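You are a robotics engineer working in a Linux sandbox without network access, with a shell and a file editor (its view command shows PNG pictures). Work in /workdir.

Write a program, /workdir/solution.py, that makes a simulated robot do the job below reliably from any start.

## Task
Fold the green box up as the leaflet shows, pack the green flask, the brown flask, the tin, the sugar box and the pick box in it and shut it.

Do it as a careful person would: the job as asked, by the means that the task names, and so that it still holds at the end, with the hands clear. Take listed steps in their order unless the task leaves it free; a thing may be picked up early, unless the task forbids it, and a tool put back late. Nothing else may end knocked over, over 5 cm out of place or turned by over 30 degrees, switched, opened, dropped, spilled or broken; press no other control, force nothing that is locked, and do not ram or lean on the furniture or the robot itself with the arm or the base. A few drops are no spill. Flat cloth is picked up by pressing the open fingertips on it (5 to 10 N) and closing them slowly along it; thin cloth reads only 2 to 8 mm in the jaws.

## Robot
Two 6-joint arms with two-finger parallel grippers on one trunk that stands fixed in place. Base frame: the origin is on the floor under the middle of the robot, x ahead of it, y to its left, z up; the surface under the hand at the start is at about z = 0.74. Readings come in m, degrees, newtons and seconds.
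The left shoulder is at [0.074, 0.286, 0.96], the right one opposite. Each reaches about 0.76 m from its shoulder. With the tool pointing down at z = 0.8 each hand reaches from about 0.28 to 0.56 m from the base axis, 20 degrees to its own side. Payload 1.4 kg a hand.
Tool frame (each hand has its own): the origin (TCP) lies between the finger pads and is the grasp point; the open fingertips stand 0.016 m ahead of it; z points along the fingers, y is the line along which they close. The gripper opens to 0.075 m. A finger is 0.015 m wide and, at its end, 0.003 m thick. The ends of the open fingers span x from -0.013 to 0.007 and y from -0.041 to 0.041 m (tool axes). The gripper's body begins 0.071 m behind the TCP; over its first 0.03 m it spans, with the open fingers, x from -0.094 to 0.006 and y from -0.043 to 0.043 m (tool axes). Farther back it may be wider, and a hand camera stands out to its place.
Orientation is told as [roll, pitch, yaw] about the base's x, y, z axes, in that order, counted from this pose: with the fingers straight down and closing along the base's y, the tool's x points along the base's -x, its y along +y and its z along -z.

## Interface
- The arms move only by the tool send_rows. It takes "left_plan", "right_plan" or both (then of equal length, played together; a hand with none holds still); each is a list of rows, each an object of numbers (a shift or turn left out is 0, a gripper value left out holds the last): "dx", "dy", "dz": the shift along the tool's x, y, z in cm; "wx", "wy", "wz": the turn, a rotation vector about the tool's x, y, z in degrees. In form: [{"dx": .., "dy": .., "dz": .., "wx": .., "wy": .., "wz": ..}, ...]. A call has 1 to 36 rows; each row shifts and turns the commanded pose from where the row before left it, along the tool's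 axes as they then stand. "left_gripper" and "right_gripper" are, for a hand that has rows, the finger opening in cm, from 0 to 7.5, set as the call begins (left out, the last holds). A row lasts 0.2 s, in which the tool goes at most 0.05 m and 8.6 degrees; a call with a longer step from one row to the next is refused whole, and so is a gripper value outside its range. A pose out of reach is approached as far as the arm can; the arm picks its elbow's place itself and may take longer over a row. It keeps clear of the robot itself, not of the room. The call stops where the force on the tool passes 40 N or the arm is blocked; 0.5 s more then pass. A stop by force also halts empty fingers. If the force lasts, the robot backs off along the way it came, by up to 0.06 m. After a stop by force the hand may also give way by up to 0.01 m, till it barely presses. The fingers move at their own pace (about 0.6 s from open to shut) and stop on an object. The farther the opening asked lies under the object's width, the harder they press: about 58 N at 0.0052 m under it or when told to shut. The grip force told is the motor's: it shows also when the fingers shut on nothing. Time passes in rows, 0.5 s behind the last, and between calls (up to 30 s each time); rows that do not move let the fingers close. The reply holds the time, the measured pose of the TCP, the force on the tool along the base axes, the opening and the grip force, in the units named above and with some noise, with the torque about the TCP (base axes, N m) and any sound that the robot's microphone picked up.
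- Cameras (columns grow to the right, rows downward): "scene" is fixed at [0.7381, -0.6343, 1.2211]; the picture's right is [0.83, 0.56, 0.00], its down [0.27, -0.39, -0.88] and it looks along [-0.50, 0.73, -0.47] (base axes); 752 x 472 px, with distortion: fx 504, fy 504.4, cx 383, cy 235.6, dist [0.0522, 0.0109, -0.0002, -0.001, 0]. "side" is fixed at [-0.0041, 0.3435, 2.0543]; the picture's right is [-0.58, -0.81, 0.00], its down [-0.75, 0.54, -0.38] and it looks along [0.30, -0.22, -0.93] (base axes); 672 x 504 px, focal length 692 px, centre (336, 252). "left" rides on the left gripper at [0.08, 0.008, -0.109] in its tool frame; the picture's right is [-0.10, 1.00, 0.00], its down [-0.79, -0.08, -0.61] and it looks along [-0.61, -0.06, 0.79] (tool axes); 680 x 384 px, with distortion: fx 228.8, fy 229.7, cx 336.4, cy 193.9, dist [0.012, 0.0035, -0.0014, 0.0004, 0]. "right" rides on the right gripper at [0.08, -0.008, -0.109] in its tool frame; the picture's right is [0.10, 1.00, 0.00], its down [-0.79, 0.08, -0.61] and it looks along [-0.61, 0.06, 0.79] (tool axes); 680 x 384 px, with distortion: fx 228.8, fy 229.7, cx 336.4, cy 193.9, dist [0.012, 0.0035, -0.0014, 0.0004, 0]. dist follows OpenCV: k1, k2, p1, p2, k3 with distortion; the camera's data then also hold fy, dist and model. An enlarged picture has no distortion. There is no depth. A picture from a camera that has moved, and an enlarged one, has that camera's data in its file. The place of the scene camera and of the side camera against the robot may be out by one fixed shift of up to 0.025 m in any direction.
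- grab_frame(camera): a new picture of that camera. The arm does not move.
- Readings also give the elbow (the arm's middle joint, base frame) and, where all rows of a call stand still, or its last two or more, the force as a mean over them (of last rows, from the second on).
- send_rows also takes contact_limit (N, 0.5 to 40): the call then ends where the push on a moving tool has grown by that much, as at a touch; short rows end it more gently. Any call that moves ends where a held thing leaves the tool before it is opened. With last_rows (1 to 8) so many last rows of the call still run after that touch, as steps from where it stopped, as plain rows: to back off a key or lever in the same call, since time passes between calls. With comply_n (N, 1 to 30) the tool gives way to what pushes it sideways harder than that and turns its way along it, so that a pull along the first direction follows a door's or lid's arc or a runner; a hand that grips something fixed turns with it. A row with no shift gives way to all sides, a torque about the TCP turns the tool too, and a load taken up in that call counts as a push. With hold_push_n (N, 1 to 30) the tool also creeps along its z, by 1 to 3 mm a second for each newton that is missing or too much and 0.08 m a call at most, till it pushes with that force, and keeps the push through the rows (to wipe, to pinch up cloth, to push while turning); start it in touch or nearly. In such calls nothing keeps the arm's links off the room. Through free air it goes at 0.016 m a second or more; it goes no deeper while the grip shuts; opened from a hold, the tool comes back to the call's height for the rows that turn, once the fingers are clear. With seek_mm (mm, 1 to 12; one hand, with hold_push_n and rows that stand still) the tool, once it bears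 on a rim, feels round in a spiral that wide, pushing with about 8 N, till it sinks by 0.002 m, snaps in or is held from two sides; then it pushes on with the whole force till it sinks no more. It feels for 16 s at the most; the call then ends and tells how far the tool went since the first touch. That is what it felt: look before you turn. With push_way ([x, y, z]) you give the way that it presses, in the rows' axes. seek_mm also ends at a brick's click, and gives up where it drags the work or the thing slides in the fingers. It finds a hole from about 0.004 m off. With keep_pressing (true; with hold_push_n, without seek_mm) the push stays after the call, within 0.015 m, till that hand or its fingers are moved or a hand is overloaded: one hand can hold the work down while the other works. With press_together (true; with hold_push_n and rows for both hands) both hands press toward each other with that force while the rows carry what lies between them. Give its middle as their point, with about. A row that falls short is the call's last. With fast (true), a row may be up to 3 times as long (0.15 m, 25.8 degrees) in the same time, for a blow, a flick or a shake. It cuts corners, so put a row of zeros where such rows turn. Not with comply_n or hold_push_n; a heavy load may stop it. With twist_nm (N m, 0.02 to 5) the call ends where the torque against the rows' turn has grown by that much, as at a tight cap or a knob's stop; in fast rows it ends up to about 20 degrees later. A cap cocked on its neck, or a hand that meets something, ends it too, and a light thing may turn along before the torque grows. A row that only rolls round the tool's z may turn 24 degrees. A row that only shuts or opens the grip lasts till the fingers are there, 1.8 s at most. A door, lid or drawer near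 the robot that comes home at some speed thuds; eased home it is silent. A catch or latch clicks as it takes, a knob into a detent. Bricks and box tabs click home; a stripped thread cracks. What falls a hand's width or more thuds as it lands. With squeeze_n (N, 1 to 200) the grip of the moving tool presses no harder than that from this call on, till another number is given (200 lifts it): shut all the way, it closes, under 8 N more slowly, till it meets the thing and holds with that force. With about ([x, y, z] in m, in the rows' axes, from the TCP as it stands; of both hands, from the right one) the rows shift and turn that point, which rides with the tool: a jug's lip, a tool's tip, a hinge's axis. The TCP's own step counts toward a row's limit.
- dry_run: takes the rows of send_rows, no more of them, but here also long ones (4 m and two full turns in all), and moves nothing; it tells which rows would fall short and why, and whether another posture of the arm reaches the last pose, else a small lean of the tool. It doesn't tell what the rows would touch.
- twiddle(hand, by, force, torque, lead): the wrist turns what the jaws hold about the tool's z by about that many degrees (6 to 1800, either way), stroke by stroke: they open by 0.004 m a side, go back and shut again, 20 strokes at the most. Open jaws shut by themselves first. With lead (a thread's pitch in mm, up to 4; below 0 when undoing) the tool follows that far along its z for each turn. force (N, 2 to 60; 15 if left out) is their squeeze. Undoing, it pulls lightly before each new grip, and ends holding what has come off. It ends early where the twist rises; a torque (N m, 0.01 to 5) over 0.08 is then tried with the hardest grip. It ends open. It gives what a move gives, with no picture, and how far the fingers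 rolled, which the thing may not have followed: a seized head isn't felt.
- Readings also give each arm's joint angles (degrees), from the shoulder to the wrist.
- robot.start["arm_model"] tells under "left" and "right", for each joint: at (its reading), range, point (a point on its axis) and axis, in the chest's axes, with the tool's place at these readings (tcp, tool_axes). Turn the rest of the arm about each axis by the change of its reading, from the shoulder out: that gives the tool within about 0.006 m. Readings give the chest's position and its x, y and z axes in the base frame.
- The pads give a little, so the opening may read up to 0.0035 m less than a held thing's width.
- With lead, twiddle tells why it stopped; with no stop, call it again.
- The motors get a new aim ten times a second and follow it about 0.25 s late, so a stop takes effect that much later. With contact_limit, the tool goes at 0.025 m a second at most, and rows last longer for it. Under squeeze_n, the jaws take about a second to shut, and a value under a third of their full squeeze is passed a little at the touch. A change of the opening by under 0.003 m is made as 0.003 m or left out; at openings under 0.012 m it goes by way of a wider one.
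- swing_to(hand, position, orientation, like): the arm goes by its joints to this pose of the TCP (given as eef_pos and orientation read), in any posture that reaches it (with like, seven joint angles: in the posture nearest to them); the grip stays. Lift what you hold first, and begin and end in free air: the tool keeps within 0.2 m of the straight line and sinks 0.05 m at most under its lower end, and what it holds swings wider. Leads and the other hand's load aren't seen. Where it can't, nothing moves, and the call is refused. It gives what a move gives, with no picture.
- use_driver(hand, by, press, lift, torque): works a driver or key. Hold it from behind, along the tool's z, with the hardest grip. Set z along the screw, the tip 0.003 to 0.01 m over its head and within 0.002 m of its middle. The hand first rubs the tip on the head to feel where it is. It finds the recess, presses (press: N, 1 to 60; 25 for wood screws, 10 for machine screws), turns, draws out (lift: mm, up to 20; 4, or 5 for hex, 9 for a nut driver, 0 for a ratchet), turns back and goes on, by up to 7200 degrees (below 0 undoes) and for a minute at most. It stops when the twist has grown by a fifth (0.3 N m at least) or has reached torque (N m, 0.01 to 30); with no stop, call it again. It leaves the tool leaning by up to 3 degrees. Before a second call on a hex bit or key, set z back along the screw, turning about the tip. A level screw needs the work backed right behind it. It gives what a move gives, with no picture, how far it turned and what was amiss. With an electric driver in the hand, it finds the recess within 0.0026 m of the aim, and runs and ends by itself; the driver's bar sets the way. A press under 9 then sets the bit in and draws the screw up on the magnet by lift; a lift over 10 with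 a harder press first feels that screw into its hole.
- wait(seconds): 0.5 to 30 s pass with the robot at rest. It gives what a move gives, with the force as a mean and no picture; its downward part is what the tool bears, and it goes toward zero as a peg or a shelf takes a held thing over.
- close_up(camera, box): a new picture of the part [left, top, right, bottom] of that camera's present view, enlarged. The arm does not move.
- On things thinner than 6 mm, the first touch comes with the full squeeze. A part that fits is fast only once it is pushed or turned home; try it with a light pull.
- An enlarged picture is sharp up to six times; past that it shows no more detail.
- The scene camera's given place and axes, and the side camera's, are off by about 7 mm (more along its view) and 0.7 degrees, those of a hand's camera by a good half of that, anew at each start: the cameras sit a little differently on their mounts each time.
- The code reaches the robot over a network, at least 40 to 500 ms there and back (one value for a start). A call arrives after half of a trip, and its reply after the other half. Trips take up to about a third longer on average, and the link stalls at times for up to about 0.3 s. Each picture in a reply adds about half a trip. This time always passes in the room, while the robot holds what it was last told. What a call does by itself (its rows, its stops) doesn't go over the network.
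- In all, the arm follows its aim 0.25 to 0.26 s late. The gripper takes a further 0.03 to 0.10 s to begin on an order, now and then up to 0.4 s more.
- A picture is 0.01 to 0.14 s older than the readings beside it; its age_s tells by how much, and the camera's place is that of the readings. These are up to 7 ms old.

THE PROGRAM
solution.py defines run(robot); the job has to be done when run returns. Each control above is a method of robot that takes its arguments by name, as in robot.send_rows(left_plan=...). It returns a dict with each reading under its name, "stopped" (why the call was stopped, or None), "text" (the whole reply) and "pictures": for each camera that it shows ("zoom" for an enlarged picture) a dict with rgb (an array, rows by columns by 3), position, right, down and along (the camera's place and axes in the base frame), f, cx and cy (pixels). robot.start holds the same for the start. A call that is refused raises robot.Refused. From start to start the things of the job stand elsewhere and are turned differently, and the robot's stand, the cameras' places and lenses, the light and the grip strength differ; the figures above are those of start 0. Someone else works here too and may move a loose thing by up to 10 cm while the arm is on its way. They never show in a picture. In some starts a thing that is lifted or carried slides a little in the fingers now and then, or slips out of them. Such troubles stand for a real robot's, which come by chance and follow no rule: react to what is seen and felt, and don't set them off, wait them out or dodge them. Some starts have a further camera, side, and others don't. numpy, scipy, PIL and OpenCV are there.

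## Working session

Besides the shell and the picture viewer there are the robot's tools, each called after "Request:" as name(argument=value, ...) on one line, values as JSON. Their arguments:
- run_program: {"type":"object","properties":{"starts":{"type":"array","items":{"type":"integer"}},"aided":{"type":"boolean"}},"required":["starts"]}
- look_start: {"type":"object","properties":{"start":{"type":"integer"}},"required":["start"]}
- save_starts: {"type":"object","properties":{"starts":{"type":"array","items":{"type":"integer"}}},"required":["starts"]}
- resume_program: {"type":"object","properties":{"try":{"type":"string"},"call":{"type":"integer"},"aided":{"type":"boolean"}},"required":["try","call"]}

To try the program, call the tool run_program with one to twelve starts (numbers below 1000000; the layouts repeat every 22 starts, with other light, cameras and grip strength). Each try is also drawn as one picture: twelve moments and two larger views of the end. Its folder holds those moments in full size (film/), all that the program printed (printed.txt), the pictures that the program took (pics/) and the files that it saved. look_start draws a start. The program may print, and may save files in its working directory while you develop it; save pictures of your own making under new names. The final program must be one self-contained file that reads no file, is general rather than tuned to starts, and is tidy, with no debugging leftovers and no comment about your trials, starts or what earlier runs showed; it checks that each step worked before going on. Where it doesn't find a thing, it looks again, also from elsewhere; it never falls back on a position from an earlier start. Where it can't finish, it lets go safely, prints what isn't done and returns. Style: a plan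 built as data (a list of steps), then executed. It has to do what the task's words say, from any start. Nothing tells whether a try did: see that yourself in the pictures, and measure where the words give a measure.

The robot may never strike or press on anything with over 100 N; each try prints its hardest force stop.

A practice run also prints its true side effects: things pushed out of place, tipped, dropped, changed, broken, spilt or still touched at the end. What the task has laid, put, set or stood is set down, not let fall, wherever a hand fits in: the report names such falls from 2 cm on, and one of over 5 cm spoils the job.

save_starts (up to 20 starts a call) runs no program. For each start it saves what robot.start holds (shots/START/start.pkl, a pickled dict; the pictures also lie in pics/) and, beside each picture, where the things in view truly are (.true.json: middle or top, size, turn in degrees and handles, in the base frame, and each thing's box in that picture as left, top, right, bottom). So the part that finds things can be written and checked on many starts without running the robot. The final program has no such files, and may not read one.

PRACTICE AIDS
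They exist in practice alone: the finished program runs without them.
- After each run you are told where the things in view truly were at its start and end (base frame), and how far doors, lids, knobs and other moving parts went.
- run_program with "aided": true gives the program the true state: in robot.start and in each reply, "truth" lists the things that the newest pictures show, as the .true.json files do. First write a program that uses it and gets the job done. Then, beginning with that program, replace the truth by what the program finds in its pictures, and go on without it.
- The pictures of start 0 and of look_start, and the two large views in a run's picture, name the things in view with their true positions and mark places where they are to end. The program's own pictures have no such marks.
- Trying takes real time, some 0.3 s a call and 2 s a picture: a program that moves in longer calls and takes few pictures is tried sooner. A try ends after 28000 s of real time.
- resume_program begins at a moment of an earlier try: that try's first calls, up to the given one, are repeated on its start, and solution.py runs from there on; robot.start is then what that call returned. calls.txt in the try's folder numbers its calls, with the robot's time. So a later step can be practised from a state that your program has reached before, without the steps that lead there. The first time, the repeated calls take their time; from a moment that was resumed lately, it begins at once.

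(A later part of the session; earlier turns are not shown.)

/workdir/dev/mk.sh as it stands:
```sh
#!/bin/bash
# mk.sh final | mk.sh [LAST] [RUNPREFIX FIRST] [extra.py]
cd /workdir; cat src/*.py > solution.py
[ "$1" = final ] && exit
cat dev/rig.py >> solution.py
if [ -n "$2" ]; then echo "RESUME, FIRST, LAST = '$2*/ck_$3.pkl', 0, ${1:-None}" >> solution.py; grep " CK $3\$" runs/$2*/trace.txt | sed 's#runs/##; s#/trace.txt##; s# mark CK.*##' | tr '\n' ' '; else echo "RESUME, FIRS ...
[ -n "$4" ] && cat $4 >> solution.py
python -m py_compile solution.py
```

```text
truly, parts that move: green box right back ear turns from 90 (shut) to 0 (open) degrees: 0 at the start, -20.5 to 164.9 on the way, 90.5 at the end; green box right lid wing turns from 90 (shut) to 0 (open) degrees: 0 at the start, 0 to 156.5 on the way, 92.9 at the end; green box back wall turns from 90 (shut) to 0 (open) degrees: -0 at the start, -0.1 to 90.6 on the way, 87.7 at the end; green box lid turns from 90 (shut) to 0 (open) degrees: 0 at the start, -0.8 to 94.2 on the way, 93.1 at the end; green box right side turns from 90 (shut) to 0 (open) degrees: 0 at the start, 0 to 144.7 on the way, 89.7 at the end; green box lid flap turns from 90 (shut) to 0 (open) degrees: 0 at the start, -0.1 to 118.6 on the way, 86.6 at the end; green box left lid wing turns from 90 (shut) to 0 (open) degrees: 0 at the start, 0 to 144.3 on the way, 88.1 at the end; green box left back ear turns from 90 (shut) to 0 (open) degrees: 0 at the start, -18.3 to 161.4 on the way, 94.3 at the end
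Trying to fold the far wing in: right hand out of reach, approached as far as the arm can: row 5 (row 5: the arm would meet the robot's body; short by 0.02 m and 4.0 degrees)
Trying to shut the lid: the lid is not down

start 1018: the program ran to its end; ended at 1524 s after 647 calls; force stops 0; side effects: none; picture: runs/108_start1018/film.png
truly, at the start (base frame, m): green box middle [0.463, 0.338, 0.741], turned 177.0 degrees; green flask middle [0.427, -0.089, 0.758], turned -90.0 degrees; green box inside top [0.463, 0.337, 0.743], turned 177.0 degrees; brown flask middle [0.351, -0.089, 0.758], turned -90.0 degrees; tin middle [0.563, -0.045, 0.757], turned -90.0 degrees; sugar box middle [0.563, -0.135, 0.758], turned -90.0 degrees; pick box middle [0.496, -0.09, 0.757], turned -90.0 degrees; green box right back ear middle [0.325, 0.237, 0.741], turned to 0.0 degrees (shut 90.0, open 0.0); green box right lid wing middle [0.331, 0.13, 0.741], turned to 0.0 degrees (shut 90.0, open 0.0); green box back wall middle [0.458, 0.23, 0.741], turned to -0.0 degrees (shut 90.0, open 0.0); green box lid middle [0.453, 0.127, 0.741], turned to 0.0 degrees (shut 90.0, open 0.0); green box right side middle [0.33, 0.345, 0.741], turned to 0.0 degrees (shut 90.0, open 0.0); green box lid flap middle [0.449, 0.029, 0.741], turned to 0.0 degrees (shut 90.0, open 0.0); green box left lid wing middle [0.576, 0.118, 0.741], turned to 0.0 degrees (shut 90.0, open 0.0); green box left back ear middle [0.591, 0.225, 0.741], turned to 0.0 degrees (shut 90.0, open 0.0); green box right front ear middle [0.335, 0.452, 0.741], turned to -0.0 degrees (shut 90.0, open 0.0)
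truly, at the end (base frame, m): green box middle [0.426, 0.279, 0.741], turned -179.0 degrees; green flask middle [0.493, 0.279, 0.753], turned 91.0 degrees; green box inside top [0.427, 0.277, 0.743], turned -179.0 degrees; brown flask middle [0.447, 0.274, 0.753], turned 88.0 degrees; tin middle [0.394, 0.308, 0.752], turned -179.0 degrees; sugar box middle [0.399, 0.245, 0.753], turned -90.0 degrees; pick box middle [0.352, 0.278, 0.752], turned 92.0 degrees; green box right front ear middle [0.348, 0.356, 0.768], turned to 89.6 degrees (shut 90.0, open 0.0); green box wall top middle [0.425, 0.357, 0.794], turned to 91.3 degrees (shut 90.0, open 0.0); green box front wall middle [0.425, 0.361, 0.768], turned to 89.5 degrees (shut 90.0, open 0.0); green box inner wall middle [0.425, 0.353, 0.768], turned to 88.0 degrees (shut 90.0, open 0.0); green box lid flap middle [0.425, 0.35, 0.766], turned to 86.8 degrees (shut 90.0, open 0.0); green box right side middle [0.32, 0.277, 0.768], turned to 89.6 degrees (shut 90.0, open 0.0); green box right lid wing middle [0.324, 0.273, 0.771], turned to 88.1 degrees (shut 90.0, open 0.0); green box lid middle [0.427, 0.273, 0.791], turned to 93.3 degrees (shut 90.0, open 0.0); green box left front ear middle [0.502, 0.359, 0.768], turned to 89.6 degrees (shut 90.0, open 0.0)
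truly, parts that move: green box right back ear turns from 90 (shut) to 0 (open) degrees: 0 at the start, -13.8 to 160.6 on the way, 91.4 at the end; green box right lid wing turns from 90 (shut) to 0 (open) degrees: 0 at the start, 0 to 145.6 on the way, 88.1 at the end; green box back wall turns from 90 (shut) to 0 (open) degrees: -0 at the start, -0.7 to 90.6 on the way, 89.2 at the end; green box lid turns from 90 (shut) to 0 (open) degrees: 0 at the start, -0.8 to 93.3 on the way, 93.3 at the end; green box right side turns from 90 (shut) to 0 (open) degrees: 0 at the start, 0 to 142.4 on the way, 89.6 at the end; green box lid flap turns from 90 (shut) to 0 (open) degrees: 0 at the start, -0.1 to 119.6 on the way, 86.8 at the end; green box left lid wing turns from 90 (shut) to 0 (open) degrees: 0 at the start, 0 to 143.9 on the way, 88.1 at the end; green box left back ear turns from 90 (shut) to 0 (open) degrees: 0 at the start, -18.8 to 161.3 on the way, 94.3 at the end
Trying to pack the brown flask: the brown flask is not between the fingers

start 1019: the program ran to its end; ended at 1214 s after 424 calls; force stops 0; side effects: none; picture: runs/108_start1019/film.png
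truly, at the start (base frame, m): green box middle [0.499, 0.258, 0.741], turned -170.0 degrees; green flask middle [0.511, -0.27, 0.758], turned -115.0 degrees; green box inside top [0.499, 0.256, 0.743], turned -170.0 degrees; brown flask middle [0.442, -0.238, 0.758], turned -115.0 degrees; tin middle [0.653, -0.288, 0.757], turned -115.0 degrees; sugar box middle [0.614, -0.37, 0.758], turned -115.0 degrees; pick box middle [0.573, -0.3, 0.757], turned -115.0 degrees; green box right back ear middle [0.386, 0.129, 0.741], turned to 0.0 degrees (shut 90.0, open 0.0); green box right lid wing middle [0.414, 0.026, 0.741], turned to 0.0 degrees (shut 90.0, open 0.0); green box right side middle [0.367, 0.235, 0.741], turned to 0.0 degrees (shut 90.0, open 0.0); green box back wall middle [0.517, 0.151, 0.741], turned to -0.0 degrees (shut 90.0, open 0.0); green box lid middle [0.535, 0.05, 0.741], turned to 0.0 degrees (shut 90.0, open 0.0); green box right front ear middle [0.349, 0.341, 0.741], turned to -0.0 degrees (shut 90.0, open 0.0); green box lid flap middle [0.551, -0.047, 0.741], turned to 0.0 degrees (shut 90.0, open 0.0); green box front wall middle [0.48, 0.365, 0.741], turned to -0.0 degrees (shut 90.0, open 0.0); green box wall top middle [0.475, 0.394, 0.741], turned to -0.0 degrees (shut 90.0, open 0.0)
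truly, at the end (base frame, m): green box middle [0.498, 0.348, 0.742], turned -179.0 degrees; green flask middle [0.511, -0.27, 0.758], turned -115.0 degrees; green box inside top [0.498, 0.346, 0.743], turned -179.0 degrees; brown flask middle [0.442, -0.238, 0.758], turned -115.0 degrees; tin middle [0.653, -0.288, 0.757], turned -115.0 degrees; sugar box middle [0.614, -0.37, 0.758], turned -115.0 degrees; pick box middle [0.573, -0.3, 0.757], turned -115.0 degrees; green box right front ear middle [0.363, 0.452, 0.742], turned to 0.0 degrees (shut 90.0, open 0.0); green box right side middle [0.365, 0.344, 0.742], turned to 0.0 degrees (shut 90.0, open 0.0); green box wall top middle [0.495, 0.486, 0.742], turned to -0.0 degrees (shut 90.0, open 0.0); green box inner wall middle [0.494, 0.515, 0.742], turned to -0.0 degrees (shut 90.0, open 0.0); green box front wall middle [0.496, 0.456, 0.742], turned to 0.0 degrees (shut 90.0, open 0.0); kit goods board middle [0.539, -0.284, 0.744], turned -115.0 degrees; green box right back ear middle [0.368, 0.237, 0.742], turned to 0.1 degrees (shut 90.0, open 0.0); green box left front ear middle [0.609, 0.458, 0.768], turned to -11.7 degrees (shut 90.0, open 0.0); green box back wall middle [0.501, 0.239, 0.742], turned to -0.0 degrees (shut 90.0, open 0.0)
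truly, parts that move: green box right back ear turns from 90 (shut) to 0 (open) degrees: 0 at the start, 0 to 0.1 on the way, 0.1 at the end; green box right lid wing turns from 90 (shut) to 0 (open) degrees: 0 at the start, 0 to 0.1 on the way, 0.1 at the end; green box right side turns from 90 (shut) to 0 (open) degrees: 0 at the start, -0.1 to 0.1 on the way, 0 at the end; green box back wall turns from 90 (shut) to 0 (open) degrees: -0 at the start, -0.7 to 0.1 on the way, -0 at the end; green box lid turns from 90 (shut) to 0 (open) degrees: 0 at the start, 0 to 0.6 on the way, 0 at the end; green box right front ear turns from 90 (shut) to 0 (open) degrees: -0 at the start, -0 to -0 on the way, 0 at the end; green box lid flap turns from 90 (shut) to 0 (open) degrees: 0 at the start, 0 to 0 on the way, 0 at the end; green box front wall turns from 90 (shut) to 0 (open) degrees: -0 at the start, -0 to 0.1 on the way, 0 at the end
Trying to fold the near side up: the near panel slips from the fingers
Trying to fold the near side up: the near panel slips from the fingers
Trying to fold the near side up: the near panel slips from the fingers
Trying to fold the near side up: the near panel slips from the fingers
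Trying to fold the near side up: the near panel slips from the fingers
Trying to fold the near side up: the near panel slips from the fingers
Not done: fold the near side up; lift the edge of the inner wall; turn the far front ear in; turn the near front ear in; turn the near back ear in; turn the far back ear in; crease the top of the front wall; bend the inner wall over; roll the front wall in and lock it; press the near back ear square; press the far back ear square; fold the far wing in; fold the near wing in; fold the flap in; fold the back wall up; raise the lid; pack the green flask; pack the brown flask; pack the tin; pack the sugar box; pack the pick box; see that all the goods lie in the box; shut the lid

start 1020: the program ran to its end; ended at 1635 s after 650 calls; force stops 1, the hardest at 40 N; side effects: none; picture: runs/108_start1020/film.png
truly, at the start (base frame, m): green box middle [0.434, 0.259, 0.741], turned -168.0 degrees; green flask middle [0.47, -0.28, 0.758], turned 101.0 degrees; green box inside top [0.435, 0.258, 0.743], turned -168.0 degrees; brown flask middle [0.545, -0.265, 0.758], turned 101.0 degrees; tin middle [0.346, -0.35, 0.757], turned 101.0 degrees; sugar box middle [0.328, -0.262, 0.758], turned 101.0 degrees; pick box middle [0.403, -0.293, 0.757], turned 101.0 degrees; green box right back ear middle [0.326, 0.127, 0.741], turned to 0.0 degrees (shut 90.0, open 0.0); green box right lid wing middle [0.358, 0.024, 0.741], turned to 0.0 degrees (shut 90.0, open 0.0); kit goods board middle [0.44, -0.285, 0.744], turned 101.0 degrees; green box back wall middle [0.456, 0.153, 0.741], turned to -0.0 degrees (shut 90.0, open 0.0); green box lid middle [0.477, 0.052, 0.741], turned to 0.0 degrees (shut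 90.0, open 0.0); green box right side middle [0.304, 0.232, 0.741], turned to 0.0 degrees (shut 90.0, open 0.0); green box lid flap middle [0.497, -0.044, 0.741], turned to 0.0 degrees (shut 90.0, open 0.0); green box right front ear middle [0.282, 0.338, 0.741], turned to -0.0 degrees (shut 90.0, open 0.0); green box left lid wing middle [0.598, 0.074, 0.741], turned to 0.0 degrees (shut 90.0, open 0.0)
truly, at the end (base frame, m): green box middle [0.418, 0.288, 0.741], turned -179.0 degrees; green flask middle [0.487, 0.286, 0.753], turned 90.0 degrees; green box inside top [0.418, 0.287, 0.743], turned -179.0 degrees; brown flask middle [0.442, 0.282, 0.753], turned 86.0 degrees; tin middle [0.387, 0.319, 0.752], turned 12.0 degrees; sugar box middle [0.389, 0.256, 0.753], turned 88.0 degrees; pick box middle [0.343, 0.289, 0.752], turned 91.0 degrees; green box right front ear middle [0.34, 0.366, 0.768], turned to 89.6 degrees (shut 90.0, open 0.0); green box wall top middle [0.417, 0.367, 0.794], turned to 94.7 degrees (shut 90.0, open 0.0); green box front wall middle [0.417, 0.37, 0.768], turned to 89.5 degrees (shut 90.0, open 0.0); green box inner wall middle [0.417, 0.363, 0.768], turned to 84.5 degrees (shut 90.0, open 0.0); kit goods board middle [0.44, -0.285, 0.744], turned 101.0 degrees; green box lid flap middle [0.417, 0.359, 0.766], turned to 85.1 degrees (shut 90.0, open 0.0); green box right side middle [0.312, 0.287, 0.768], turned to 89.8 degrees (shut 90.0, open 0.0); green box right lid wing middle [0.317, 0.283, 0.771], turned to 91.9 degrees (shut 90.0, open 0.0); green box lid middle [0.418, 0.281, 0.791], turned to 94.5 degrees (shut 90.0, open 0.0)
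truly, parts that move: green box right back ear turns from 90 (shut) to 0 (open) degrees: 0 at the start, -23.9 to 161.9 on the way, 89.5 at the end; green box right lid wing turns from 90 (shut) to 0 (open) degrees: 0 at the start, 0 to 155.3 on the way, 91.9 at the end; green box back wall turns from 90 (shut) to 0 (open) degrees: -0 at the start, -0.4 to 90.6 on the way, 87.8 at the end; green box lid turns from 90 (shut) to 0 (open) degrees: 0 at the start, -0.8 to 94.5 on the way, 94.5 at the end; green box right side turns from 90 (shut) to 0 (open) degrees: 0 at the start, 0 to 146.3 on the way, 89.8 at the end; green box lid flap turns from 90 (shut) to 0 (open) degrees: 0 at the start, 0 to 115 on the way, 85.1 at the end; green box right front ear turns from 90 (shut) to 0 (open) degrees: -0 at the start, -23.6 to 145.5 on the way, 89.6 at the end; green box left lid wing turns from 90 (shut) to 0 (open) degrees: 0 at the start, 0 to 146.9 on the way, 88.1 at the end
Trying to roll the front wall in and lock it: stopped in row 14 (left hand): the force on the tool passed its limit at 40 N (the readings are from after the stop); the commanded pose is now the measured one

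start 1021: the program ran to its end; ended at 1825 s after 681 calls; force stops 2, the hardest at 40 N; side effects: none; picture: runs/108_start1021/film.png
truly, at the start (base frame, m): green box middle [0.418, 0.164, 0.741], turned 170.0 degrees; green flask middle [0.414, -0.409, 0.758], turned 8.0 degrees; green box inside top [0.417, 0.162, 0.743], turned 170.0 degrees; brown flask middle [0.426, -0.484, 0.758], turned 8.0 degrees; tin middle [0.351, -0.281, 0.757], turned 8.0 degrees; sugar box middle [0.44, -0.267, 0.758], turned 8.0 degrees; pick box middle [0.405, -0.34, 0.757], turned 8.0 degrees; green box right lid wing middle [0.261, -0.027, 0.741], turned to 0.0 degrees (shut 90.0, open 0.0); green box right back ear middle [0.269, 0.08, 0.741], turned to 0.0 degrees (shut 90.0, open 0.0); kit goods board middle [0.411, -0.378, 0.744], turned 8.0 degrees; green box lid middle [0.382, -0.044, 0.741], turned to 0.0 degrees (shut 90.0, open 0.0); green box back wall middle [0.4, 0.057, 0.741], turned to -0.0 degrees (shut 90.0, open 0.0); green box lid flap middle [0.366, -0.141, 0.741], turned to 0.0 degrees (shut 90.0, open 0.0); green box right side middle [0.286, 0.186, 0.741], turned to 0.0 degrees (shut 90.0, open 0.0); green box left lid wing middle [0.502, -0.068, 0.741], turned to 0.0 degrees (shut 90.0, open 0.0); green box left back ear middle [0.531, 0.036, 0.741], turned to 0.0 degrees (shut 90.0, open 0.0)
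truly, at the end (base frame, m): green box middle [0.416, 0.332, 0.741], turned 170.0 degrees; green flask middle [0.483, 0.32, 0.753], turned -101.0 degrees; green box inside top [0.415, 0.33, 0.743], turned 170.0 degrees; brown flask middle [0.438, 0.327, 0.753], turned -104.0 degrees; tin middle [0.382, 0.299, 0.752], turned -87.0 degrees; sugar box middle [0.393, 0.367, 0.753], turned -97.0 degrees; pick box middle [0.342, 0.339, 0.752], turned -100.0 degrees; green box right front ear middle [0.354, 0.423, 0.768], turned to 89.6 degrees (shut 90.0, open 0.0); green box wall top middle [0.43, 0.409, 0.794], turned to 93.8 degrees (shut 90.0, open 0.0); green box right side middle [0.311, 0.351, 0.768], turned to 89.7 degrees (shut 90.0, open 0.0); green box front wall middle [0.43, 0.412, 0.768], turned to 89.5 degrees (shut 90.0, open 0.0); green box inner wall middle [0.429, 0.405, 0.768], turned to 85.4 degrees (shut 90.0, open 0.0); kit goods board middle [0.411, -0.378, 0.744], turned 8.0 degrees; green box right lid wing middle [0.292, 0.218, 0.86], turned to 91.0 degrees (shut 90.0, open 0.0); green box right back ear middle [0.326, 0.271, 0.768], turned to 95.8 degrees (shut 90.0, open 0.0); green box left front ear middle [0.506, 0.395, 0.768], turned to 89.6 degrees (shut 90.0, open 0.0)
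truly, parts that move: green box right lid wing turns from 90 (shut) to 0 (open) degrees: 0 at the start, 0 to 152.7 on the way, 91 at the end; green box right back ear turns from 90 (shut) to 0 (open) degrees: 0 at the start, -23.9 to 160.6 on the way, 95.8 at the end; green box lid turns from 90 (shut) to 0 (open) degrees: 0 at the start, -0.8 to 40 on the way, 20 at the end; green box back wall turns from 90 (shut) to 0 (open) degrees: -0 at the start, -0.3 to 90.7 on the way, 45.4 at the end; green box lid flap turns from 90 (shut) to 0 (open) degrees: 0 at the start, 0 to 120.6 on the way, 71.7 at the end; green box right side turns from 90 (shut) to 0 (open) degrees: 0 at the start, 0 to 146.1 on the way, 89.7 at the end; green box left lid wing turns from 90 (shut) to 0 (open) degrees: 0 at the start, 0 to 138.5 on the way, 78.2 at the end; green box left back ear turns from 90 (shut) to 0 (open) degrees: 0 at the start, -26.5 to 162 on the way, 95.9 at the end
Trying to roll the front wall in and lock it: stopped in row 8 (left hand): the force on the tool passed its limit at 40 N (the readings are from after the stop); the commanded pose is now the measured one
Trying to roll the front wall in and lock it: stopped in row 2 (left hand): the force on the tool passed its limit at 40 N (the readings are from after the stop); the commanded pose is now the measured one
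Trying to pack the green flask: the fingers do not get round the green flask
```

```bash
cd /workdir
tail -42 runs/108_start1021/calls.txt | tr '\n' ';'; python - <<'E'
import glob, cv2, numpy as np
ims=[]
ps=sorted(glob.glob('runs/108_start1021/pics/*.png'), key=lambda s:int(s.split('/')[-1].split('_')[0]))[-6:]
for p in ps:
    im=cv2.imread(p)[0:340,90:590].copy(); cv2.putText(im,p.split('/')[-1],(4,18),0,.6,(0,0,255),2); ims.append(im)
cv2.imwrite('pics/v.png',np.vstack([np.hstack(ims[i:i+3]) for i in range(0,6,3)]))
E
```

```text
640 1717.8 s send_rows;641 1720.9 s send_rows;642 1724.7 s send_rows;643 1727.0 s send_rows;644 1729.5 s send_rows;645 1731.7 s send_rows;646 1732.1 s grab_frame;647 1736.5 s send_rows;648 1736.9 s grab_frame;649 1737.6 s grab_frame;650 1744.9 s send_rows;651 1745.3 s grab_frame;652 1746.8 s send_rows;653 1748.2 s send_rows;654 1749.5 s send_rows;655 1751.5 s send_rows;656 1756.6 s send_rows;657 1762.0 s send_rows;658 1764.8 s send_rows;659 1767.6 s send_rows;660 1769.1 s send_rows;661 1771.4 s send_rows;662 1772.9 s send_rows;663 1774.4 s send_rows;664 1775.9 s send_rows;665 1777.5 s send_rows;666 1779.0 s send_rows;667 1780.5 s send_rows;668 1783.3 s send_rows;669 1785.4 s send_rows;670 1789.0 s send_rows;671 1795.9 s wait;672 1798.0 s send_rows;673 1802.8 s send_rows;674 1808.7 s wait;675 1812.0 s send_rows;676 1812.4 s grab_frame;677 1816.4 s send_rows;678 1820.1 s send_rows;679 1821.3 s swing_to;680 1823.2 s send_rows;681 1824.3 s swing_to;
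```

View /workdir/pics/v.png

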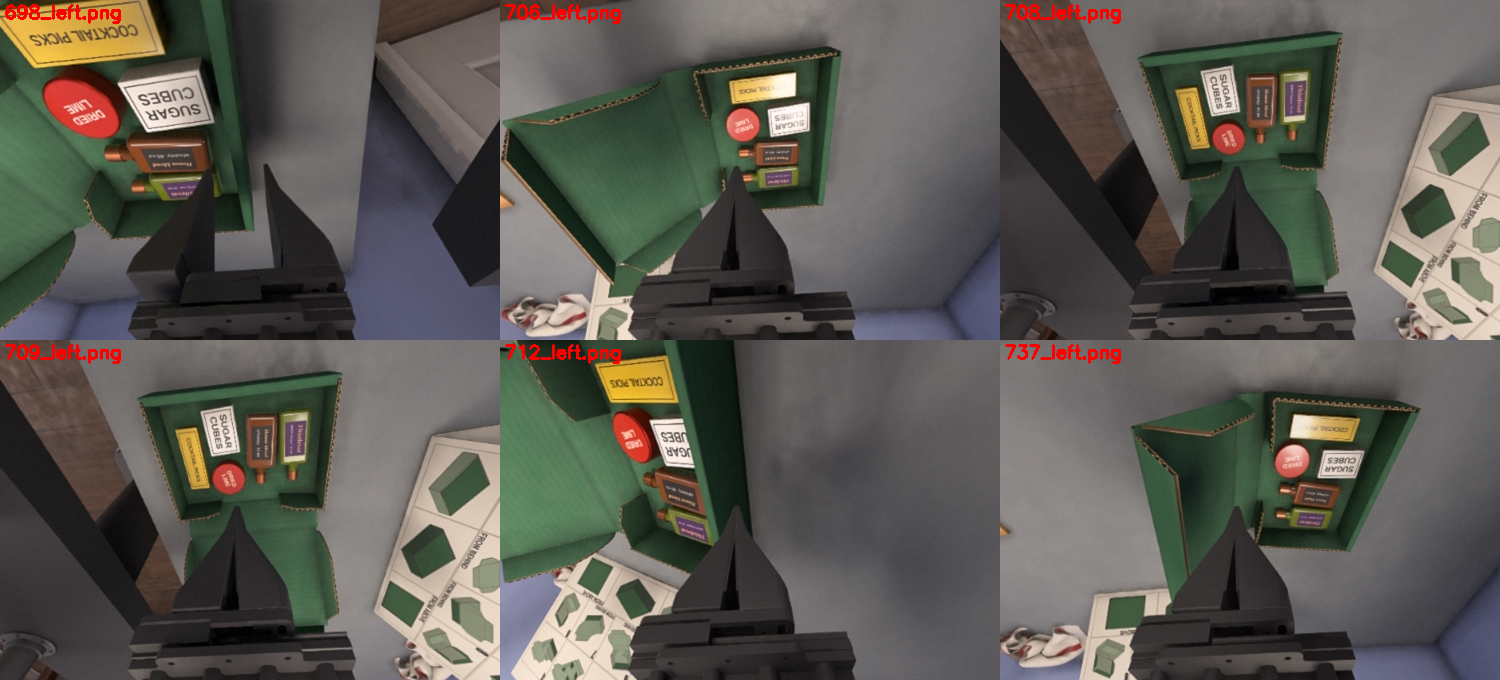

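```bash
cd /workdir; dev/mk.sh; sed -n 1,239p src/c_seeing.py | sed -n '/^class Sight/,/def search/p' | head -190
```

```text
class Sight:
    """A picture, the pose of its camera, and which of its pixels are green or hidden by the given convex pieces."""

    def __init__(self, picture, C, hiding=()):
        self.picture, self.C = picture, C
        r, g, b = cv2.split(cv2.GaussianBlur(picture["rgb"].astype(np.float32), (0, 0), .8))
        self.greenness, self.shade = g - (r + b) / 2, g
        self.green = ((g > 1.14 * r + 2) & (g > 1.04 * b + 2) & (g > 20)).astype(np.uint8)
        self.open = np.zeros(g.shape, np.float32)
        self.open[3:-3, 3:-3] = 1
        for piece in hiding:
            xy = project(picture, C, piece)
            xy = xy[np.abs(xy).max(1) < 3000]
            if len(xy) > 2:
                cv2.fillConvexPoly(self.open, cv2.convexHull(np.round(xy).astype(np.int32)), 0)
        self.open = cv2.erode(self.open, np.ones((5, 5), np.uint8))
        self.vote = self.open * (2. * self.green - 1).astype(np.float32)

    def edges(self, C, F, reach, only=True):
        """The marks at which the green, or its shade, should change, with how far off and how clearly it does so."""
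        eye, T = C[:3, 3], np.array([F[name] for name in NAMES])[MARKS.panel]
        P, along, out = (np.einsum("nij,nj->ni", T[:, :3, :3], v) for v in (MARKS.point, MARKS.along, MARKS.out))
        facing = T[:, :3, 2] * np.sign(dot(eye - T[:, :3, 3], T[:, :3, 2]))[:, None]
        P = P + T[:, :3, 3] + facing * THICK / 2
        xy = project(self.picture, C, P)
        broadside = dot(facing, eye - P) > .1 * np.linalg.norm(eye - P, axis=1)
        walled_in = MARKS.front_ear & (F["top"][2, 2] < -.9)
        i = np.flatnonzero((sample(self.open, xy[None])[0] > .9) & broadside & ~walled_in & only)
        P, along, out, facing, xy = P[i], along[i], out[i], facing[i], xy[i]
        slope = np.stack([(project(self.picture, C, P + e * 1e-4) - xy) / 1e-4 for e in np.eye(3)], 1)
        n = np.einsum("ni,nij->nj", along, slope)[:, ::-1] * [1, -1]
        n /= np.linalg.norm(n, axis=1, keepdims=True) + 1e-12
        slope = np.einsum("nij,nj->ni", slope, n)
        flip = np.sign(dot(slope, out))[:, None]
        n, slope = n * flip, slope * flip
        aside = slope / (dot(slope, slope)[:, None] + 1e-12)
        gap = np.maximum(3, .004 * np.linalg.norm(slope, axis=1))[:, None]
        free = np.isinf(first_hit(F, eye, P + aside * gap)) & np.isinf(first_hit(F, eye, P + aside * gap * 2))
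        rim = (-dot(slope, facing) * THICK > 1.2) & (P[:, 2] > F["base"][2, 3] + .008)
        shaded = MARKS.back_ear[i] & (np.abs(facing[:, 2]) < .85) & ~free
        keep = free | MARKS.cut[i] & (rim | shaded) & (first_hit(F, eye, P + out * .001) > .985)
        i, P, xy, n, slope, shaded = i[keep], P[keep], xy[keep], n[keep], slope[keep], shaded[keep, None]
        if not len(i):
            return i, P, slope, np.zeros(0), np.zeros(0)
        steps = np.arange(-reach - 2, reach + 2.1, .5)
        line = xy[:, None] + n[:, None] * steps[None, :, None]
        profile, seen = np.where(shaded, sample(self.shade, line), sample(self.greenness, line)), sample(self.open, line) > .9
        drop = (profile[:, :-4] - profile[:, 4:]) * seen[:, :-4] * seen[:, 4:]
        drop = np.where(shaded, np.abs(drop), drop)
        clear = np.clip(drop / (.3 * np.maximum(profile[:, :-4], 0) + 3), 0, 1.5)
        j = np.clip((clear * np.exp(-.5 * (steps[2:-2] / (.8 * reach + 1)) ** 2)).argmax(1), 2, len(steps) - 7)
        rows = np.arange(len(i))
        near = np.maximum(drop[rows[:, None], j[:, None] + np.arange(-2, 3)], 0) ** 2 + 1e-9
        off = steps[j + 2] + near @ np.arange(-1, 1.1, .5) / near.sum(1)
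        return i, P, slope, off, np.clip(clear[rows, j] * 1.5 - .5, 0, 1)

    def covered(self, C, F):
        """How much green and how much else the box covers in the picture, in patches of about a mark's worth."""
        mask = np.zeros(self.green.shape, np.uint8)
        for name, panel in PANELS.items():
            xy = project(self.picture, C, apply(F[name], panel.outline))
            xy = xy[np.abs(xy).max(1) < 3000]
            if len(xy) > 2:
                cv2.fillPoly(mask, [np.round(xy).astype(np.int32)], 1)
        votes = self.vote[mask > 0]
        return (votes > 0).sum() / 80, (votes < 0).sum() / 80

    def evidence(self, C, F, name):
        """How well a panel, and what hangs on it, lies where the picture shows it."""
        _, _, _, off, clear = self.edges(C, F, 4, MARKS.hangs[MARKS.panel, NAMES.index(name)])
        return (clear / (1 + (off / 4) ** 2) - .3).sum() + np.subtract(*self.covered(C, F))

    def fit(self, start, B, angles, spread, reaches=(12, 8, 5, 3, 3), camera=(.0015, .3), box=(.01, 3)):
        """Fits the box's place, its folds and the camera's pose, each as free as its spread lets it."""
        prior = np.r_[[box[0]] * 2, np.radians(box[1]), [camera[0]] * 3, [np.radians(camera[1])] * 3,
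                      np.radians([spread.get(name, .01) for name in NAMES[1:]])]
        x = np.zeros(len(prior))

        def state():
            turned = pose(Rotation.from_rotvec(x[6:9]).as_matrix() @ start[:3, :3], start[:3, 3] + x[3:6])
            return (shifted(B, (x[0], x[1], 0)) @ pose(rot(UP, np.degrees(x[2]))), turned,
                    {name: angles[name] + d for name, d in zip(NAMES[1:], np.degrees(x[9:]))})

        for reach in reaches:
            place, C, folds = state()
            F = frames(place, folds)
            i, P, slope, off, clear = self.edges(C, F, reach)
            hinges = [dot(slope, np.cross(F[name][:3, :3] @ PANELS[name].axis, P - apply(F[name], PANELS[name].at)))
                      * MARKS.hangs[MARKS.panel[i], k] for k, name in enumerate(NAMES) if k]
            J = np.column_stack([slope[:, :2], dot(slope, np.cross(UP, P - place[:3, 3])), -slope,
                                 -np.cross(P - C[:3, 3], slope), *hinges])
            step, left = np.zeros(len(x)), off
            for scale in (1, .6, .35, .35):
                w = .4 * clear / (1 + (left / (reach * scale + .3)) ** 2) ** 2
                H = J.T @ (J * w[:, None]) + np.diag(prior ** -2.)
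                step = np.linalg.solve(H, J.T @ (w * off) - x / prior ** 2)
                left = off - J @ step
            x += step
        place, C, folds = state()
        good = (clear > .3) & (np.abs(left) < 1.3)
        doubt = np.sqrt(np.diag(np.linalg.inv(H)))
        green, other = self.covered(C, frames(place, folds))
        return Fit(place, C, folds, dict(zip(NAMES[1:], np.degrees(doubt[9:]))), good.sum(), good.sum() / max(len(good), 1),
                   green / (green + other + 1), good.sum() - .3 * len(good) + green - other)

    def search(self, B, angles, span=.13, turn=36):
```

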